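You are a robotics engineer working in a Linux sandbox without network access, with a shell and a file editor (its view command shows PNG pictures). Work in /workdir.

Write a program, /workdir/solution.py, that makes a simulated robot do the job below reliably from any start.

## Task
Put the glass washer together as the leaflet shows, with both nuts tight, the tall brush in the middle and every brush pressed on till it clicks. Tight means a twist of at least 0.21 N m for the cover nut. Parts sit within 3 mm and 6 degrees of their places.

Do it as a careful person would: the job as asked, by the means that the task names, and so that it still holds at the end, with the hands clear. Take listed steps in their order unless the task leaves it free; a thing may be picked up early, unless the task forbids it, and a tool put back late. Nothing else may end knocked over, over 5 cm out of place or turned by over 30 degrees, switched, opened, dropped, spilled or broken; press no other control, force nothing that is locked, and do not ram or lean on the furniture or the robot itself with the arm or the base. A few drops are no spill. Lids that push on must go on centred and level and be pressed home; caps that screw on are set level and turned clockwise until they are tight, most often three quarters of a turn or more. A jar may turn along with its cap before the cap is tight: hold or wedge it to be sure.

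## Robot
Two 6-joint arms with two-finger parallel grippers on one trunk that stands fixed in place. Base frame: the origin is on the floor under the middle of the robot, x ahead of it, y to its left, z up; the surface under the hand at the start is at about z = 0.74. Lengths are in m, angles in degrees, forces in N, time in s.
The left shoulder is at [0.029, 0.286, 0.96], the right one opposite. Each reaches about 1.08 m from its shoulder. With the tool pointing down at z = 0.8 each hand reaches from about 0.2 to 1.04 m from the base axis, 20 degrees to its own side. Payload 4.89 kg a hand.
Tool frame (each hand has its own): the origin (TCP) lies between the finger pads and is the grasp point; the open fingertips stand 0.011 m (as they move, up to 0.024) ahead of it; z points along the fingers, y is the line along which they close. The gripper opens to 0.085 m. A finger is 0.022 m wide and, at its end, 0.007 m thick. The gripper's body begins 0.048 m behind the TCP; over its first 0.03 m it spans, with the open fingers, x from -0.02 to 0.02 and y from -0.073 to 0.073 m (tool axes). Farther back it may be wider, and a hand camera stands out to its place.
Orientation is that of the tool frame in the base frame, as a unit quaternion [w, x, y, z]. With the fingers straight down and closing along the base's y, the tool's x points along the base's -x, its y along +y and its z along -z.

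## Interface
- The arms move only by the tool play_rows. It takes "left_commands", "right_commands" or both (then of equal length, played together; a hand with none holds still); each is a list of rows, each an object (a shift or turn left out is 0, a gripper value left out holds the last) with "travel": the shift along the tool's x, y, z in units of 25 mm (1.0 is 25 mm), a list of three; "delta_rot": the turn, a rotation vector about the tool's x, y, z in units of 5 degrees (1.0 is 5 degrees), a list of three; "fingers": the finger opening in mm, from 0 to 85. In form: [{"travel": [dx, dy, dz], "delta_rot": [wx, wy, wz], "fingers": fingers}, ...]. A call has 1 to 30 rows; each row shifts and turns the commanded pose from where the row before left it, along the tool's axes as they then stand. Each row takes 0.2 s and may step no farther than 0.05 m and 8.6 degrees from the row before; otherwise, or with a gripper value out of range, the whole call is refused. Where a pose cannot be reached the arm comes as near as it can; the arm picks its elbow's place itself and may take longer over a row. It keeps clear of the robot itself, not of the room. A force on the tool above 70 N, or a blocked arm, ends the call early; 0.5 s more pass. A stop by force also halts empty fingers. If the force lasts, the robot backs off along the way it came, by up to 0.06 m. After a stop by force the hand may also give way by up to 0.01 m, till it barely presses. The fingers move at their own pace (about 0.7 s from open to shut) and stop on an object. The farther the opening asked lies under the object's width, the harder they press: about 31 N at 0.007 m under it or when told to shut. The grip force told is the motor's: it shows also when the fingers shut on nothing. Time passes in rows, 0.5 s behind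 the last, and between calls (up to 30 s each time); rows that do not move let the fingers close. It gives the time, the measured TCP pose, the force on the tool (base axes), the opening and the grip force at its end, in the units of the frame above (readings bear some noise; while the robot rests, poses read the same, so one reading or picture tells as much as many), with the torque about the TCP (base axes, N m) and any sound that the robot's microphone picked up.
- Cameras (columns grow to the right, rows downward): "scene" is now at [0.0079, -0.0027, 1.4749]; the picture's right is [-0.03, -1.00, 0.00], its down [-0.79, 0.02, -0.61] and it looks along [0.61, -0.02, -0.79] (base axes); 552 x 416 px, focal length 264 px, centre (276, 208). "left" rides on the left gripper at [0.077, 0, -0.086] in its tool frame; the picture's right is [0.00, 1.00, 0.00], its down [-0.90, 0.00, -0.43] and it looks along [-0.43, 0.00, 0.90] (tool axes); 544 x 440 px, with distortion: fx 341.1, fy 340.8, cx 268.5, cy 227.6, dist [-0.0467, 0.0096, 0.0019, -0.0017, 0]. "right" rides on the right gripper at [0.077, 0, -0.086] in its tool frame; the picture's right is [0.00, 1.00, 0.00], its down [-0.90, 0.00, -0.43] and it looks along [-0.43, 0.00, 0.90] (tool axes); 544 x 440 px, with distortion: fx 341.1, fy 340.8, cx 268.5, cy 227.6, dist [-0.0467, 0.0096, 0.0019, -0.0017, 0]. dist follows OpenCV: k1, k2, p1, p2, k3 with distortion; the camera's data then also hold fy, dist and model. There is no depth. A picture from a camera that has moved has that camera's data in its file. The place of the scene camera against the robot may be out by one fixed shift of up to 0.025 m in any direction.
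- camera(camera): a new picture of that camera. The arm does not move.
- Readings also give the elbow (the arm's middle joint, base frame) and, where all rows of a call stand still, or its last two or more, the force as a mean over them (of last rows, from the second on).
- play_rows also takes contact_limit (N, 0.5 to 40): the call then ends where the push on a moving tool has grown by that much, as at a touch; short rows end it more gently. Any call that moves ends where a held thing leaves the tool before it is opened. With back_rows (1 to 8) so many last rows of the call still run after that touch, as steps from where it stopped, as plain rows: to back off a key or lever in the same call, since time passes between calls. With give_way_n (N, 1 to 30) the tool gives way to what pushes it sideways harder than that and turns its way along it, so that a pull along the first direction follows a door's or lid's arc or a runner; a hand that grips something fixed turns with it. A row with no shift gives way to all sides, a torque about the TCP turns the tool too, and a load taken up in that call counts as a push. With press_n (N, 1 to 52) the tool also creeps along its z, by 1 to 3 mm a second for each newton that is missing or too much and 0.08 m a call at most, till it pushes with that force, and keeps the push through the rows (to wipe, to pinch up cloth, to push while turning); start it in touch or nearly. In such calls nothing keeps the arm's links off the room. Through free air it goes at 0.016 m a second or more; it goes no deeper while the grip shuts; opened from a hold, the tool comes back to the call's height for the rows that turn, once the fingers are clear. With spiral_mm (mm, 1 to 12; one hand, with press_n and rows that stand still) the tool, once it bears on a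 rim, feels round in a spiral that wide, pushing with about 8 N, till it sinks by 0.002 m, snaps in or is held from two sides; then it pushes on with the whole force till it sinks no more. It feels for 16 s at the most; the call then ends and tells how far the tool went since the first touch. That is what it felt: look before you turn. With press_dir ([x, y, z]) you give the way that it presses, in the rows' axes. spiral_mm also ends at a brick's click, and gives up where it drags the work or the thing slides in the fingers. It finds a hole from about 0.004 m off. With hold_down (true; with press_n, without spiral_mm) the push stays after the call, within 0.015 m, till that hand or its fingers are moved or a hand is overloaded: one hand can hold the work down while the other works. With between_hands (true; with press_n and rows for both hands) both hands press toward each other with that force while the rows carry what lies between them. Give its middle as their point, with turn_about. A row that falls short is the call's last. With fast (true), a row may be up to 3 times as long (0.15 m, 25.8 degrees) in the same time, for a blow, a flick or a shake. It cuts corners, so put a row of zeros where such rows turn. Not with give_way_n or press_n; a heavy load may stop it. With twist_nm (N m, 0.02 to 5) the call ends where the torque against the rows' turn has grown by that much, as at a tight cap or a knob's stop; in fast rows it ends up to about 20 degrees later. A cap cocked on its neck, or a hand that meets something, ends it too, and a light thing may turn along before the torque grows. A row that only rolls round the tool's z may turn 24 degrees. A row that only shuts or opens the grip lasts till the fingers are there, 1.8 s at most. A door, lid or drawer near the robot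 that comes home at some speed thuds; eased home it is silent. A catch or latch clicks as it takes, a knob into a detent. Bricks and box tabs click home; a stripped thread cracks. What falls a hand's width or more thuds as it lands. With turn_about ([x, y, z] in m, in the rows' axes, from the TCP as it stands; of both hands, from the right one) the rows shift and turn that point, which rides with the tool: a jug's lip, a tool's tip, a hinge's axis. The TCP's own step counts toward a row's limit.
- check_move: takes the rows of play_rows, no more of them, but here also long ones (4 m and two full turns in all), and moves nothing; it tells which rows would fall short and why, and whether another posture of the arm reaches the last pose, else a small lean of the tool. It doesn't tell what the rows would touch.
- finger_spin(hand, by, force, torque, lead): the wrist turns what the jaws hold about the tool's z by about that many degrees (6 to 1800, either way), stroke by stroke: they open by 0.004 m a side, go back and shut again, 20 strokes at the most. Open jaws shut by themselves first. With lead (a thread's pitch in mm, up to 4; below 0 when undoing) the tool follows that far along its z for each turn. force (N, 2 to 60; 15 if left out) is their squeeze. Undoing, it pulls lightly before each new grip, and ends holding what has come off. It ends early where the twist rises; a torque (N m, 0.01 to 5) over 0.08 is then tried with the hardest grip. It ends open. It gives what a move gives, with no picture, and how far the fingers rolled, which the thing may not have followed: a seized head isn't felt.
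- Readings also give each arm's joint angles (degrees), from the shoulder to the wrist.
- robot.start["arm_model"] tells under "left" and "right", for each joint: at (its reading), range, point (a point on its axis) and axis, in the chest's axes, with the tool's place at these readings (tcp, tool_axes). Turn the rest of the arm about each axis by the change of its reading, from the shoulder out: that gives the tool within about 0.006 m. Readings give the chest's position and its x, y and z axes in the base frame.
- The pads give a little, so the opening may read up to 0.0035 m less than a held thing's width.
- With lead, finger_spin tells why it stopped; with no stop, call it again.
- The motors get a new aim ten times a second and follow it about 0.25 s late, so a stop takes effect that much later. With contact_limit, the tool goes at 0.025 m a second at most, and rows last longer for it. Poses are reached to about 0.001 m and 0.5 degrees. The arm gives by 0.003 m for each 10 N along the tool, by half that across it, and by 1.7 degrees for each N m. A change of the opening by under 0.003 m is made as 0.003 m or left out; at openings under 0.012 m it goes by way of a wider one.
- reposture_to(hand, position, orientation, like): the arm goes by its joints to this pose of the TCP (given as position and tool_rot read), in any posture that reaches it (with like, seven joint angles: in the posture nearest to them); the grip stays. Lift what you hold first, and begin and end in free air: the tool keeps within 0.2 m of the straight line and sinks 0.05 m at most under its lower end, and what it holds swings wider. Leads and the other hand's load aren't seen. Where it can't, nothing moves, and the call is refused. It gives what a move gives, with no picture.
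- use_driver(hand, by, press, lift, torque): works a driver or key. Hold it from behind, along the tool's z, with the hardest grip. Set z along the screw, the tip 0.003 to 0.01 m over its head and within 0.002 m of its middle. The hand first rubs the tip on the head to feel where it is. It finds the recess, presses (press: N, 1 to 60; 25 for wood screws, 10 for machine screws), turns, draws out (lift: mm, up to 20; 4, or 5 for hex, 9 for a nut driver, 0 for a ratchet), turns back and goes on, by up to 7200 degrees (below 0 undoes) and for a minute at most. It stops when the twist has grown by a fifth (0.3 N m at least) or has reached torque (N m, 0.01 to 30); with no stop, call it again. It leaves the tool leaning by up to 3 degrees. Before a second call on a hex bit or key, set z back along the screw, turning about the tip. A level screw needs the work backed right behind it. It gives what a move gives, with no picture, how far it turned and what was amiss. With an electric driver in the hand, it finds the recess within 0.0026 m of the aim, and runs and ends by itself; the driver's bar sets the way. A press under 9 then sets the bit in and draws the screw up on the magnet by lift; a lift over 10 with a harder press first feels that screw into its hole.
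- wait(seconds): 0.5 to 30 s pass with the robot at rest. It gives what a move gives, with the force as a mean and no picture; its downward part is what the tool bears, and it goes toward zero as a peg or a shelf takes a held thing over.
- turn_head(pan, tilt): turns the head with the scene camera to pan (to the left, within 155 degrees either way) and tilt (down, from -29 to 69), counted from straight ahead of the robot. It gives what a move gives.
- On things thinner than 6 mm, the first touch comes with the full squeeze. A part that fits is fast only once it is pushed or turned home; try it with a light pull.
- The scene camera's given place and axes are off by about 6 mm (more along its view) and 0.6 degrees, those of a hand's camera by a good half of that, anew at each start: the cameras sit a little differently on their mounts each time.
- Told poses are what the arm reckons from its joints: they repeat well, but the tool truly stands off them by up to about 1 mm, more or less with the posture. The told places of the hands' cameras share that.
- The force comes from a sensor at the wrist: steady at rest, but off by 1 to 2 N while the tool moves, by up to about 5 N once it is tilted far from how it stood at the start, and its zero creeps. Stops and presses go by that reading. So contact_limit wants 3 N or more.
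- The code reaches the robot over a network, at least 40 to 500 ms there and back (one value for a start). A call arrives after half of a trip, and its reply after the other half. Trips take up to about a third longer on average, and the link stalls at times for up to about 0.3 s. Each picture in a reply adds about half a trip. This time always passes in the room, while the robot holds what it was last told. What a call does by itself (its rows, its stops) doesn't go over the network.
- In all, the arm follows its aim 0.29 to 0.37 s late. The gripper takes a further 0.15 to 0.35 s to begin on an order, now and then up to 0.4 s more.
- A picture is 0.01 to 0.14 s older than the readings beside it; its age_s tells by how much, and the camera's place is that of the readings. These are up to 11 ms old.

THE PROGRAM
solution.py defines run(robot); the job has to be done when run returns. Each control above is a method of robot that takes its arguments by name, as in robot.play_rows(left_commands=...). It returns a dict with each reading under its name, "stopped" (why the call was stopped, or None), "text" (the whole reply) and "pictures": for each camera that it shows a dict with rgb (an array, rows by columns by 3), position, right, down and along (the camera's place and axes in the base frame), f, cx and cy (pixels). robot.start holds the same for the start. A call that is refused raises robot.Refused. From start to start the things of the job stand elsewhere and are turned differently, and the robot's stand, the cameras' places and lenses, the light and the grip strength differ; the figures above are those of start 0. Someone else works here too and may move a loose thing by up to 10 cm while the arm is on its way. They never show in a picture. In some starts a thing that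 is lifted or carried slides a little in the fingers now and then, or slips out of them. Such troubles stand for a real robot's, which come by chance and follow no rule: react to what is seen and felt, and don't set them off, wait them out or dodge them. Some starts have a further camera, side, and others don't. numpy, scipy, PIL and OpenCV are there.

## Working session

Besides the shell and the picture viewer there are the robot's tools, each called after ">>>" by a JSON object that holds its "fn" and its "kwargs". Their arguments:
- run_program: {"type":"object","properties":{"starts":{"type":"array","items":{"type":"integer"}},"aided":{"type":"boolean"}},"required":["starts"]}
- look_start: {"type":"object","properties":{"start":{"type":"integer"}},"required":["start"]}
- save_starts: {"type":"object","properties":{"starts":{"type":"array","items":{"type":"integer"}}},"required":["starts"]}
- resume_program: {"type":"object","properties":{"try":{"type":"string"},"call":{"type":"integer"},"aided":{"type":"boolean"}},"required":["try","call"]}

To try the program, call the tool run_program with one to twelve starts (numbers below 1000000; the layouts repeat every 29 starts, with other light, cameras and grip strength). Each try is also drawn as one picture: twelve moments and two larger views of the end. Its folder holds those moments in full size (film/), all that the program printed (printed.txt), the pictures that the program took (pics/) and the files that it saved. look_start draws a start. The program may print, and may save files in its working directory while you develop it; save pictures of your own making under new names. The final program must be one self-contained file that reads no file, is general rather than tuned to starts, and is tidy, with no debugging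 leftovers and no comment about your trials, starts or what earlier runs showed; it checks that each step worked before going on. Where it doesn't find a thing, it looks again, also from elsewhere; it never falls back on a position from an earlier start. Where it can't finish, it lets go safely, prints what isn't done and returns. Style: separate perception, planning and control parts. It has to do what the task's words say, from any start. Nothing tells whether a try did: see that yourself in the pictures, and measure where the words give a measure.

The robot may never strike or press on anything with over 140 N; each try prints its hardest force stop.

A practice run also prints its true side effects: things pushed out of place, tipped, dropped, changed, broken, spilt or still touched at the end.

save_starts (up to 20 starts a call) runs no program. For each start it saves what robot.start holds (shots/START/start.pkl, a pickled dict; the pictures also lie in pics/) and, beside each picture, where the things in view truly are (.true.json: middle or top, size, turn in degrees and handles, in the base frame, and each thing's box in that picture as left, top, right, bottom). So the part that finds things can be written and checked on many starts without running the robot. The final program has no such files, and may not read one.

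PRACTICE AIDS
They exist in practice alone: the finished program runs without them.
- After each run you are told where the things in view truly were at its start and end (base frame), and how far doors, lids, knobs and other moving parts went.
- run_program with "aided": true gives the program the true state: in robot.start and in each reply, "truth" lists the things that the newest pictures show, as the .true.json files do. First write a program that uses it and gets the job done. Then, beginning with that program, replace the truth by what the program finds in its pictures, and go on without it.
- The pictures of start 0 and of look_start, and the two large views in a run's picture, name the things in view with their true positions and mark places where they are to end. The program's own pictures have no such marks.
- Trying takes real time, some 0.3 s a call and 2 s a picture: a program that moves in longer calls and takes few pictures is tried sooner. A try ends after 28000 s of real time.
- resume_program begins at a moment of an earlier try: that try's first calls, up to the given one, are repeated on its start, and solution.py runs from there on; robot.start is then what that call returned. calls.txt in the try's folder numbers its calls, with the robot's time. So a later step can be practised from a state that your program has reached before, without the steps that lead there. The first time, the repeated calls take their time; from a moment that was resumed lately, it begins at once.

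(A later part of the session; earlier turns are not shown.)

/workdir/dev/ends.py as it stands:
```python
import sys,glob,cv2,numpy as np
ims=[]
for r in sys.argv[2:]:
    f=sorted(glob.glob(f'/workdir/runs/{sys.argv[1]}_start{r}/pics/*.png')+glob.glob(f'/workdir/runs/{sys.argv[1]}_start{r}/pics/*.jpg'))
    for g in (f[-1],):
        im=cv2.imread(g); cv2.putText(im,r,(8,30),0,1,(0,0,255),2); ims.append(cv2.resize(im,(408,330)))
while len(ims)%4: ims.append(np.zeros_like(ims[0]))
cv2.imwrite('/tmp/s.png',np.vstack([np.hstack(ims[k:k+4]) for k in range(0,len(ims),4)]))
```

>>> {"fn": "run_program", "kwargs": {"starts": [136,137,138,139,140,141,142,143,144,145,146,163]}}

```text
start 136: the program ran to its end; ended at 1235 s after 486 calls; force stops 0; side effects: none; picture: runs/037_start136/film.png
truly, at the start (base frame, m): glass washer base middle [0.453, 0.042, 0.767], turned -16.0 degrees; brush gear middle [0.513, 0.487, 0.769], turned 105.0 degrees; brush gear middle [0.638, -0.149, 0.769], turned 44.0 degrees; brush gear middle [0.486, -0.146, 0.769], turned 64.0 degrees; gear cover middle [0.591, 0.284, 0.753], turned -173.0 degrees; tall brush middle [0.664, -0.435, 0.766], turned -33.0 degrees; short brush middle [0.49, -0.263, 0.766], turned 176.0 degrees; short brush middle [0.755, 0.438, 0.766], turned 176.0 degrees; cover nut middle [0.599, -0.291, 0.749], turned -33.0 degrees; cover nut middle [0.622, 0.035, 0.749], turned 68.0 degrees; leaflet middle [0.818, 0.115, 0.873], turned -86.0 degrees
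truly, at the end (base frame, m): glass washer base middle [0.453, 0.042, 0.767], turned -16.0 degrees; brush gear middle [0.514, 0.076, 0.789], turned 105.0 degrees; brush gear middle [0.391, 0.008, 0.789], turned -174.0 degrees; brush gear middle [0.486, -0.019, 0.789], turned 14.0 degrees; brush gear middle [0.452, 0.042, 0.789], turned -148.0 degrees; gear cover middle [0.453, 0.042, 0.785], turned 164.0 degrees; tall brush middle [0.452, 0.042, 0.878], turned -89.0 degrees; short brush middle [0.419, 0.104, 0.858], turned -118.0 degrees; short brush middle [0.514, 0.076, 0.858], turned -90.0 degrees; short brush middle [0.486, -0.019, 0.858], turned 60.0 degrees; short brush middle [0.391, 0.008, 0.858], turned 90.0 degrees; cover nut middle [0.525, 0.021, 0.785], turned 3.0 degrees; cover nut middle [0.38, 0.063, 0.785], turned 99.0 degrees

start 137: the program ran to its end; ended at 1167 s after 520 calls; force stops 0; side effects: none; picture: runs/037_start137/film.png
truly, at the start (base frame, m): glass washer base middle [0.398, 0.151, 0.767], turned 80.0 degrees; brush gear middle [0.616, 0.067, 0.769], turned 91.0 degrees; brush gear middle [0.793, -0.21, 0.769], turned 148.0 degrees; brush gear middle [0.547, -0.094, 0.769], turned 50.0 degrees; gear cover middle [0.625, 0.266, 0.753], turned -91.0 degrees; tall brush middle [0.651, -0.376, 0.766], turned 158.0 degrees; short brush middle [0.543, -0.261, 0.766], turned 5.0 degrees; short brush middle [0.768, 0.419, 0.766], turned -92.0 degrees; short brush middle [0.527, 0.441, 0.766], turned -144.0 degrees; cover nut middle [0.639, -0.174, 0.749], turned -83.0 degrees; cover nut middle [0.691, -0.033, 0.749], turned -109.0 degrees; leaflet middle [0.835, 0.074, 0.873], turned -91.0 degrees
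truly, at the end (base frame, m): glass washer base middle [0.397, 0.151, 0.767], turned 80.0 degrees; brush gear middle [0.455, 0.191, 0.789], turned -88.0 degrees; brush gear middle [0.397, 0.152, 0.789], turned 91.0 degrees; brush gear middle [0.437, 0.094, 0.789], turned 148.0 degrees; brush gear middle [0.339, 0.112, 0.789], turned 166.0 degrees; gear cover middle [0.398, 0.153, 0.785], turned -100.0 degrees; tall brush middle [0.397, 0.152, 0.878], turned -90.0 degrees; short brush middle [0.339, 0.112, 0.858], turned -74.0 degrees; short brush middle [0.357, 0.209, 0.858], turned 21.0 degrees; short brush middle [0.437, 0.094, 0.858], turned 55.0 degrees; short brush middle [0.455, 0.191, 0.858], turned 104.0 degrees; cover nut middle [0.384, 0.078, 0.785], turned -105.0 degrees; cover nut middle [0.411, 0.225, 0.785], turned -133.0 degrees
Looking again because the short brush is not where it was seen.

start 138: the program ran to its end; ended at 1210 s after 478 calls; force stops 0; side effects: none; picture: runs/037_start138/film.png
truly, at the start (base frame, m): glass washer base middle [0.477, 0.056, 0.767], turned 174.0 degrees; brush gear middle [0.402, 0.221, 0.769], turned 11.0 degrees; brush gear middle [0.394, 0.338, 0.769], turned 120.0 degrees; brush gear middle [0.615, -0.132, 0.769], turned 11.0 degrees; brush gear middle [0.345, -0.292, 0.769], turned -120.0 degrees; brush gear middle [0.512, -0.199, 0.769], turned 6.0 degrees; gear cover middle [0.62, 0.275, 0.753], turned -87.0 degrees; tall brush middle [0.388, -0.107, 0.766], turned -172.0 degrees; short brush middle [0.559, -0.441, 0.766], turned 29.0 degrees; short brush middle [0.638, -0.278, 0.766], turned -80.0 degrees; short brush middle [0.708, 0.439, 0.766], turned 73.0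 degrees; short brush middle [0.517, 0.442, 0.766], turned 172.0 degrees; cover nut middle [0.507, -0.087, 0.749], turned 55.0 degrees; cover nut middle [0.632, 0.06, 0.749], turned 26.0 degrees; leaflet middle [0.842, 0.121, 0.873], turned -89.0 degrees
truly, at the end (base frame, m): glass washer base middle [0.477, 0.056, 0.767], turned 174.0 degrees; brush gear middle [0.477, 0.056, 0.789], turned 12.0 degrees; brush gear middle [0.423, 0.012, 0.789], turned 27.0 degrees; brush gear middle [0.531, 0.101, 0.789], turned -104.0 degrees; brush gear middle [0.521, 0.002, 0.789], turned -24.0 degrees; gear cover middle [0.478, 0.056, 0.785], turned -6.0 degrees; tall brush middle [0.477, 0.056, 0.878], turned -90.0 degrees; short brush middle [0.531, 0.101, 0.858], turned -76.0 degrees; short brush middle [0.423, 0.012, 0.858], turned -74.0 degrees; short brush middle [0.433, 0.11, 0.858], turned 61.0 degrees; short brush middle [0.521, 0.002, 0.858], turned 59.0 degrees; cover nut middle [0.402, 0.064, 0.785], turned 48.0 degrees

start 139: the program ran to its end; ended at 1243 s after 462 calls; force stops 0; side effects: none; picture: runs/037_start139/film.png
truly, at the start (base frame, m): glass washer base middle [0.567, 0.059, 0.767], turned -93.0 degrees; brush gear middle [0.411, 0.157, 0.769], turned 98.0 degrees; brush gear middle [0.456, 0.287, 0.769], turned 128.0 degrees; brush gear middle [0.574, -0.109, 0.769], turned -57.0 degrees; brush gear middle [0.399, 0.003, 0.769], turned 171.0 degrees; brush gear middle [0.458, -0.19, 0.769], turned 48.0 degrees; gear cover middle [0.627, 0.32, 0.753], turned -92.0 degrees; tall brush middle [0.776, -0.27, 0.766], turned 146.0 degrees; short brush middle [0.444, -0.359, 0.766], turned 28.0 degrees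; short brush middle [0.572, -0.29, 0.766], turned 100.0 degrees; short brush middle [0.662, 0.502, 0.766], turned -125.0 degrees; short brush middle [0.379, 0.433, 0.766], turned -88.0 degrees; cover nut middle [0.736, 0.021, 0.749], turned 158.0 degrees; cover nut middle [0.857, -0.105, 0.749], turned -33.0 degrees; leaflet middle [0.91, 0.176, 0.873], turned -86.0 degrees
truly, at the end (base frame, m): glass washer base middle [0.566, 0.059, 0.767], turned -93.0 degrees; brush gear middle [0.566, 0.06, 0.789], turned 99.0 degrees; brush gear middle [0.618, 0.106, 0.789], turned -42.0 degrees; brush gear middle [0.514, 0.012, 0.789], turned -175.0 degrees; brush gear middle [0.613, 0.008, 0.789], turned 33.0 degrees; gear cover middle [0.566, 0.059, 0.785], turned -93.0 degrees; tall brush middle [0.566, 0.06, 0.878], turned -89.0 degrees; short brush middle [0.514, 0.012, 0.858], turned -75.0 degrees; short brush middle [0.618, 0.106, 0.858], turned -76.0 degrees; short brush middle [0.613, 0.008, 0.858], turned 60.0 degrees; short brush middle [0.52, 0.111, 0.858], turned 75.0 degrees; cover nut middle [0.562, -0.015, 0.785], turned 128.0 degrees

start 140: the program ran to its end; ended at 1128 s after 472 calls; force stops 0; side effects: none; picture: runs/037_start140/film.png
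truly, at the start (base frame, m): glass washer base middle [0.49, 0.048, 0.767], turned -92.0 degrees; brush gear middle [0.366, 0.214, 0.769], turned -158.0 degrees; brush gear middle [0.333, 0.043, 0.769], turned -173.0 degrees; brush gear middle [0.764, -0.183, 0.769], turned -160.0 degrees; brush gear middle [0.694, -0.341, 0.769], turned -55.0 degrees; brush gear middle [0.393, -0.15, 0.769], turned 54.0 degrees; gear cover middle [0.608, 0.265, 0.753], turned -95.0 degrees; tall brush middle [0.565, -0.133, 0.766], turned 36.0 degrees; short brush middle [0.45, -0.351, 0.766], turned -70.0 degrees; short brush middle [0.562, -0.232, 0.766], turned -140.0 degrees; short brush middle [0.573, 0.464, 0.766], turned 10.0 degrees; short brush middle [0.392, 0.348, 0.766], turned -96.0 degrees; cover nut middle [0.676, 0.029, 0.749], turned -145.0 degrees; cover nut middle [0.619, 0.098, 0.749], turned -8.0 degrees; leaflet middle [0.856, 0.114, 0.873], turned -96.0 degrees
truly, at the end (base frame, m): glass washer base middle [0.489, 0.048, 0.767], turned -92.0 degrees; brush gear middle [0.489, 0.049, 0.789], turned -158.0 degrees; brush gear middle [0.54, 0.096, 0.789], turned -145.0 degrees; brush gear middle [0.537, -0.003, 0.789], turned -71.0 degrees; brush gear middle [0.438, 0.001, 0.789], turned 69.0 degrees; gear cover middle [0.489, 0.05, 0.785], turned -92.0 degrees; tall brush middle [0.489, 0.049, 0.878], turned -101.0 degrees; short brush middle [0.438, 0.001, 0.858], turned -74.0 degrees; short brush middle [0.537, -0.003, 0.858], turned -120.0 degrees; short brush middle [0.441, 0.1, 0.858], turned 81.0 degrees; short brush middle [0.54, 0.096, 0.858], turned 99.0 degrees; cover nut middle [0.492, 0.123, 0.785], turned -166.0 degrees; cover nut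 middle [0.487, -0.027, 0.785], turned -30.0 degrees

start 141: the program ran to its end; ended at 1235 s after 529 calls; force stops 0; side effects: none; picture: runs/037_start141/film.png
truly, at the start (base frame, m): glass washer base middle [0.419, 0.017, 0.767], turned 90.0 degrees; brush gear middle [0.422, 0.205, 0.769], turned 42.0 degrees; brush gear middle [0.491, 0.451, 0.769], turned -9.0 degrees; brush gear middle [0.648, -0.201, 0.769], turned -167.0 degrees; brush gear middle [0.61, 0.014, 0.769], turned -152.0 degrees; brush gear middle [0.356, -0.218, 0.769], turned -45.0 degrees; gear cover middle [0.62, 0.275, 0.753], turned -87.0 degrees; tall brush middle [0.408, -0.338, 0.766], turned 52.0 degrees; short brush middle [0.571, -0.455, 0.766], turned -42.0 degrees; short brush middle [0.529, -0.253, 0.766], turned -170.0 degrees; short brush middle [0.682, 0.428, 0.766], turned -17.0 degrees; short brush middle [0.367, 0.323, 0.766], turned 156.0 degrees; cover nut middle [0.503, -0.135, 0.749], turned -162.0 degrees; cover nut middle [0.695, -0.003, 0.749], turned 103.0 degrees; leaflet middle [0.873, 0.041, 0.873], turned -91.0 degrees
truly, at the end (base frame, m): glass washer base middle [0.418, 0.017, 0.767], turned 90.0 degrees; brush gear middle [0.418, 0.017, 0.789], turned 49.0 degrees; brush gear middle [0.467, -0.033, 0.789], turned -24.0 degrees; brush gear middle [0.467, 0.066, 0.789], turned -137.0 degrees; brush gear middle [0.369, -0.033, 0.789], turned -31.0 degrees; gear cover middle [0.418, 0.017, 0.785], turned -90.0 degrees; tall brush middle [0.418, 0.017, 0.878], turned -90.0 degrees; short brush middle [0.369, -0.033, 0.858], turned -75.0 degrees; short brush middle [0.368, 0.066, 0.858], turned -105.0 degrees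; short brush middle [0.467, -0.033, 0.858], turned 75.0 degrees; short brush middle [0.467, 0.066, 0.858], turned 104.0 degrees; cover nut middle [0.418, -0.058, 0.785], turned 179.0 degrees; cover nut middle [0.417, 0.092, 0.785], turned 82.0 degrees
Looking again because the gear is not where it was seen.

start 142: the program ran to its end; ended at 1269 s after 489 calls; force stops 0; side effects: none; picture: runs/037_start142/film.png
truly, at the start (base frame, m): glass washer base middle [0.534, -0.007, 0.767], turned -13.0 degrees; brush gear middle [0.534, 0.286, 0.769], turned 96.0 degrees; brush gear middle [0.527, 0.418, 0.769], turned -169.0 degrees; brush gear middle [0.818, -0.082, 0.769], turned -36.0 degrees; brush gear middle [0.562, -0.283, 0.769], turned 169.0 degrees; brush gear middle [0.568, -0.446, 0.769], turned 125.0 degrees; gear cover middle [0.765, 0.206, 0.753], turned -85.0 degrees; tall brush middle [0.693, -0.185, 0.766], turned 61.0 degrees; short brush middle [0.703, -0.433, 0.766], turned -151.0 degrees; short brush middle [0.857, -0.249, 0.766], turned 160.0 degrees; short brush middle [0.843, 0.401, 0.766], turned -92.0 degrees; short brush middle [0.699, 0.413, 0.766], turned -141.0 degrees; cover nut middle [0.851, 0.009, 0.749], turned 131.0 degrees; cover nut middle [0.769, 0.057, 0.749], turned -56.0 degrees
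truly, at the end (base frame, m): glass washer base middle [0.534, -0.007, 0.767], turned -13.0 degrees; brush gear middle [0.474, -0.044, 0.789], turned 97.0 degrees; brush gear middle [0.57, -0.067, 0.789], turned -65.0 degrees; brush gear middle [0.534, -0.007, 0.789], turned 124.0 degrees; gear cover middle [0.534, -0.007, 0.785], turned -13.0 degrees; tall brush middle [0.534, -0.007, 0.878], turned -91.0 degrees; short brush middle [0.594, 0.029, 0.858], turned -89.0 degrees; short brush middle [0.57, -0.067, 0.858], turned -119.0 degrees; short brush middle [0.497, 0.053, 0.858], turned 61.0 degrees; short brush middle [0.474, -0.044, 0.858], turned 89.0 degrees; cover nut middle [0.461, 0.011, 0.785], turned 162.0 degrees

start 143: the program ran to its end; ended at 1310 s after 477 calls; force stops 0; side effects: none; picture: runs/037_start143/film.png
truly, at the start (base frame, m): glass washer base middle [0.465, 0.064, 0.767], turned -93.0 degrees; brush gear middle [0.407, 0.287, 0.769], turned -71.0 degrees; brush gear middle [0.297, 0.285, 0.769], turned -103.0 degrees; brush gear middle [0.316, -0.088, 0.769], turned 4.0 degrees; brush gear middle [0.354, -0.197, 0.769], turned 133.0 degrees; brush gear middle [0.308, -0.318, 0.769], turned -22.0 degrees; gear cover middle [0.57, 0.275, 0.753], turned -87.0 degrees; tall brush middle [0.602, -0.197, 0.766], turned -25.0 degrees; short brush middle [0.469, -0.422, 0.766], turned 156.0 degrees; short brush middle [0.64, 0.094, 0.766], turned -115.0 degrees; short brush middle [0.579, 0.453, 0.766], turned 71.0 degrees; short brush middle [0.329, 0.406, 0.766], turned 172.0 degrees; cover nut middle [0.478, -0.075, 0.749], turned -78.0 degrees; cover nut middle [0.548, -0.107, 0.749], turned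 164.0 degrees; leaflet middle [0.814, 0.055, 0.873], turned -93.0 degrees
truly, at the end (base frame, m): glass washer base middle [0.464, 0.063, 0.767], turned -93.0 degrees; brush gear middle [0.464, 0.063, 0.789], turned -68.0 degrees; brush gear middle [0.516, 0.109, 0.789], turned 19.0 degrees; brush gear middle [0.411, 0.017, 0.789], turned 147.0 degrees; brush gear middle [0.51, 0.011, 0.789], turned -52.0 degrees; gear cover middle [0.465, 0.062, 0.785], turned -93.0 degrees; tall brush middle [0.464, 0.063, 0.878], turned -91.0 degrees; short brush middle [0.51, 0.011, 0.858], turned -119.0 degrees; short brush middle [0.417, 0.115, 0.858], turned 84.0 degrees; short brush middle [0.411, 0.017, 0.858], turned 104.0 degrees; short brush middle [0.516, 0.109, 0.858], turned 105.0 degrees; cover nut middle [0.468, 0.138, 0.785], turned -158.0 degrees; cover nut middle [0.46, -0.012, 0.785], turned -174.0 degrees

start 144: the program ran to its end; ended at 1404 s after 628 calls; force stops 0; side effects: none; picture: runs/037_start144/film.png
truly, at the start (base frame, m): glass washer base middle [0.447, -0.1, 0.767], turned -86.0 degrees; brush gear middle [0.645, -0.029, 0.769], turned 93.0 degrees; brush gear middle [0.667, -0.304, 0.769], turned 101.0 degrees; brush gear middle [0.283, -0.161, 0.769], turned 151.0 degrees; brush gear middle [0.412, -0.261, 0.769], turned 85.0 degrees; gear cover middle [0.517, 0.148, 0.753], turned 0.0 degrees; tall brush middle [0.336, -0.566, 0.766], turned -108.0 degrees; short brush middle [0.498, -0.514, 0.766], turned -137.0 degrees; short brush middle [0.484, -0.385, 0.766], turned 20.0 degrees; short brush middle [0.635, 0.333, 0.766], turned -149.0 degrees; cover nut middle [0.319, -0.365, 0.749],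 turned 19.0 degrees; cover nut middle [0.667, -0.209, 0.749], turned 78.0 degrees; leaflet middle [0.817, 0.015, 0.873], turned -91.0 degrees
truly, at the end (base frame, m): glass washer base middle [0.446, -0.1, 0.767], turned -86.0 degrees; brush gear middle [0.401, -0.152, 0.789], turned 126.0 degrees; brush gear middle [0.446, -0.1, 0.789], turned 28.0 degrees; brush gear middle [0.492, -0.048, 0.789], turned 123.0 degrees; brush gear middle [0.394, -0.054, 0.789], turned 136.0 degrees; brush gear middle [0.499, -0.146, 0.789], turned 69.0 degrees; gear cover middle [0.446, -0.1, 0.785], turned -86.0 degrees; tall brush middle [0.446, -0.1, 0.878], turned -95.0 degrees; short brush middle [0.401, -0.152, 0.858], turned -1.0 degrees; short brush middle [0.394, -0.054, 0.858], turned -105.0 degrees; short brush middle [0.492, -0.048, 0.858], turned 121.0 degrees; short brush middle [0.499, -0.146, 0.858], turned 75.0 degrees; cover nut middle [0.441, -0.025, 0.785], turned -6.0 degrees; cover nut middle [0.451, -0.175, 0.785], turned 53.0 degrees
Looking again because the gear is not where it was seen.
Looking again because the right hand did not get there: stopped in row 5 (right hand): the held thing left the tool; the commanded pose is now the measured one.
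Looking again because the right hand did not get there: stopped in row 15 (right hand): the held thing left the tool; the commanded pose is now the measured one.

start 145: the program ran to its end; ended at 1197 s after 478 calls; force stops 0; side effects: none; picture: runs/037_start145/film.png
truly, at the start (base frame, m): glass washer base middle [0.571, -0.046, 0.767], turned -113.0 degrees; brush gear middle [0.606, 0.212, 0.769], turned 31.0 degrees; brush gear middle [0.42, 0.182, 0.769], turned 33.0 degrees; brush gear middle [0.603, -0.405, 0.769], turned 18.0 degrees; brush gear middle [0.436, -0.252, 0.769], turned 178.0 degrees; brush gear middle [0.551, -0.252, 0.769], turned -56.0 degrees; gear cover middle [0.476, 0.398, 0.753], turned 172.0 degrees; tall brush middle [0.459, -0.461, 0.766], turned 164.0 degrees; short brush middle [0.785, -0.424, 0.766], turned -38.0 degrees; short brush middle [0.676, -0.27, 0.766], turned 37.0 degrees; short brush middle [0.673, 0.368, 0.766], turned 2.0 degrees; short brush middle [0.702, 0.51, 0.766], turned 52.0 degrees; cover nut middle [0.375, 0.091, 0.749], turned 6.0 degrees; cover nut middle [0.772, -0.213, 0.749], turned 178.0 degrees; leaflet middle [0.918, 0.031, 0.873], turned -90.0 degrees
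truly, at the end (base frame, m): glass washer base middle [0.57, -0.046, 0.767], turned -113.0 degrees; brush gear middle [0.57, -0.046, 0.789], turned 31.0 degrees; brush gear middle [0.506, -0.073, 0.789], turned 33.0 degrees; brush gear middle [0.635, -0.02, 0.789], turned 18.0 degrees; brush gear middle [0.597, -0.111, 0.789], turned 132.0 degrees; brush gear middle [0.543, 0.018, 0.789], turned -102.0 degrees; gear cover middle [0.57, -0.046, 0.785], turned -113.0 degrees; tall brush middle [0.57, -0.046, 0.878], turned -89.0 degrees; short brush middle [0.506, -0.073, 0.858], turned -91.0 degrees; short brush middle [0.635, -0.02, 0.858], turned -89.0 degrees; short brush middle [0.597, -0.111, 0.858], turned 44.0 degrees; short brush middle [0.543, 0.018, 0.858], turned 45.0 degrees; cover nut middle [0.541, -0.115, 0.785], turned -16.0 degrees; cover nut middle [0.599, 0.023, 0.785], turned 157.0 degrees

start 146: the program ran to its end; ended at 1207 s after 476 calls; force stops 0; side effects: none; picture: runs/037_start146/film.png
truly, at the start (base frame, m): glass washer base middle [0.389, -0.126, 0.767], turned 95.0 degrees; brush gear middle [0.372, 0.077, 0.769], turned 159.0 degrees; brush gear middle [0.355, 0.276, 0.769], turned 52.0 degrees; brush gear middle [0.793, -0.282, 0.769], turned 143.0 degrees; brush gear middle [0.461, -0.331, 0.769], turned 176.0 degrees; brush gear middle [0.718, -0.435, 0.769], turned 23.0 degrees; gear cover middle [0.595, 0.129, 0.753], turned 87.0 degrees; tall brush middle [0.511, -0.54, 0.766], turned 47.0 degrees; short brush middle [0.591, -0.388, 0.766], turned -46.0 degrees; short brush middle [0.586, -0.269, 0.766], turned 13.0 degrees; short brush middle [0.63, 0.347, 0.766], turned 150.0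 degrees; short brush middle [0.391, 0.409, 0.766], turned -61.0 degrees; cover nut middle [0.593, -0.072, 0.749], turned 107.0 degrees; cover nut middle [0.527, -0.061, 0.749], turned 77.0 degrees; leaflet middle [0.865, 0.042, 0.873], turned -97.0 degrees
truly, at the end (base frame, m): glass washer base middle [0.389, -0.126, 0.767], turned 95.0 degrees; brush gear middle [0.389, -0.126, 0.789], turned 158.0 degrees; brush gear middle [0.434, -0.073, 0.789], turned 67.0 degrees; brush gear middle [0.343, -0.18, 0.789], turned 173.0 degrees; brush gear middle [0.335, -0.082, 0.789], turned 161.0 degrees; brush gear middle [0.442, -0.171, 0.789], turned 7.0 degrees; gear cover middle [0.388, -0.125, 0.785], turned 95.0 degrees; tall brush middle [0.389, -0.126, 0.878], turned -90.0 degrees; short brush middle [0.442, -0.171, 0.858], turned -105.0 degrees; short brush middle [0.335, -0.082, 0.858], turned -105.0 degrees; short brush middle [0.434, -0.073, 0.858], turned 119.0 degrees; short brush middle [0.343, -0.18, 0.858], turned 120.0 degrees; cover nut middle [0.382, -0.052, 0.785], turned 87.0 degrees; cover nut middle [0.395, -0.201, 0.785], turned 52.0 degrees

start 163: the program ran to its end; ended at 1337 s after 477 calls; force stops 0; side effects: none; picture: runs/037_start163/film.png
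truly, at the start (base frame, m): glass washer base middle [0.46, -0.1, 0.767], turned -90.0 degrees; brush gear middle [0.629, 0.397, 0.769], turned 20.0 degrees; brush gear middle [0.773, -0.388, 0.769], turned 92.0 degrees; brush gear middle [0.422, -0.346, 0.769], turned 113.0 degrees; gear cover middle [0.547, 0.113, 0.753], turned -86.0 degrees; tall brush middle [0.528, -0.413, 0.766], turned -97.0 degrees; short brush middle [0.425, -0.486, 0.766], turned -78.0 degrees; short brush middle [0.624, -0.184, 0.766], turned 115.0 degrees; short brush middle [0.557, 0.277, 0.766], turned -148.0 degrees; cover nut middle [0.636, -0.394, 0.749], turned -25.0 degrees; leaflet middle [0.82, -0.058, 0.873], turned -81.0 degrees
truly, at the end (base frame, m): glass washer base middle [0.46, -0.1, 0.767], turned -90.0 degrees; brush gear middle [0.46, -0.1, 0.789], turned -147.0 degrees; brush gear middle [0.509, -0.051, 0.789], turned 107.0 degrees; brush gear middle [0.41, -0.15, 0.789], turned 127.0 degrees; brush gear middle [0.509, -0.15, 0.789], turned -174.0 degrees; gear cover middle [0.461, -0.1, 0.785], turned -90.0 degrees; tall brush middle [0.46, -0.1, 0.878], turned -89.0 degrees; short brush middle [0.509, -0.15, 0.858], turned -104.0 degrees; short brush middle [0.509, -0.051, 0.858], turned -76.0 degrees; short brush middle [0.411, -0.051, 0.858], turned 75.0 degrees; short brush middle [0.41, -0.15, 0.858], turned 104.0 degrees; cover nut middle [0.459, -0.175, 0.785], turned -49.0 degrees
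```

```bash
cd /workdir; python dev/ends.py 037 136 137 138 139 140 141 142 143 144 145 146 163; md5sum solution.py runs/037_start136/solution.py; grep -l "Gave up" runs/037_*/printed.txt; grep -n "#" solution.py | grep -iv "====\|----" | sed 's/.*# //' | head -70; grep -n -i "start [0-9]\|trial\|debug\|LOG\|truth\|open(" solution.py
```

```text
bc2a14a3485514481bc7923530a946d8  solution.py
bc2a14a3485514481bc7923530a946d8  runs/037_start136/solution.py
Geometry
in the tool's frame
Shapes. A part's frame has its origin under its middle and z pointing up through it.
convex pieces that make up the whole of it
convex pieces whose outline shows in its paint
how ragged that outline is
(x, y, radius), in the top of the first face
convex pieces that hide the outline
the share of its outline that the pictures bear out
how much outline they show, in whole outlines
the flanks of its teeth are lit
where along their axes these can be held from any side
Perception
For each paint, in the order in which they are looked for: the mix of red, green and blue in which
it stands out, and the least step in that mix, as a share of the brightness, that counts as its edge.
outlines are sampled at the pitch of the gears' teeth
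in pixels: how closely the two can be expected to agree
how a thing may move: shifts, then turns in radians
Searching: the views are laid onto a level grid, and footprints are matched against it.
over the middle of the footprint, from the table's top
the height at which the footprint shows
turns that leave the footprint as it is, but not the thing
A part that has fallen may rest any way up, and on other things.
Planning
the joints keep this far from the ends of their ranges
poses that the robot could not reach after all
Grips
between the pads
of the grip from above, over the part's foot
of the fingers on their way to it
of the fingers as they leave it on the washer
this far above its seat, it meets the tip of its pin, stud or shaft
it has gone on once it is less than this above its seat
how it may move between the fingers: shifts, then turns in radians
of the hand that carries it; slower for a wide part, whose edge may dip and snag
a lying brush is taken this far from its top, which leaves the top free
any more, and the camera would come too near the table
The scene
the things on the table, but for the washer
the washer's frame as each arm reckons it
the seats that have their part
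the poses of grips that came to nothing
Control
how far the aim lies beyond the tool for each newton of push
the thing held, in the tool's frame
The job
in N m: half as much again as counts as tight
the camera's x and y, the hand's yaw
the one at work comes first
378:        tints = np.log(pixels / pixels[:, 1:2])
580:        def residuals(trial):
581:            return np.concatenate([misfit(view, edges, about.nudged(trial) @ relative) for view, edges in looks])
638:        def residuals(trial):
639:            return np.concatenate([misfit(view, edges, base.frame.nudged(trial[:6]), view.told.nudged(trial[6:]))
722:        trials = list(product(heights, stance.yaws))
724:                                         borderType=cv2.BORDER_CONSTANT) for z, yaw in trials])
728:            z, yaw = trials[matches[:, i, j].argmax()]
```

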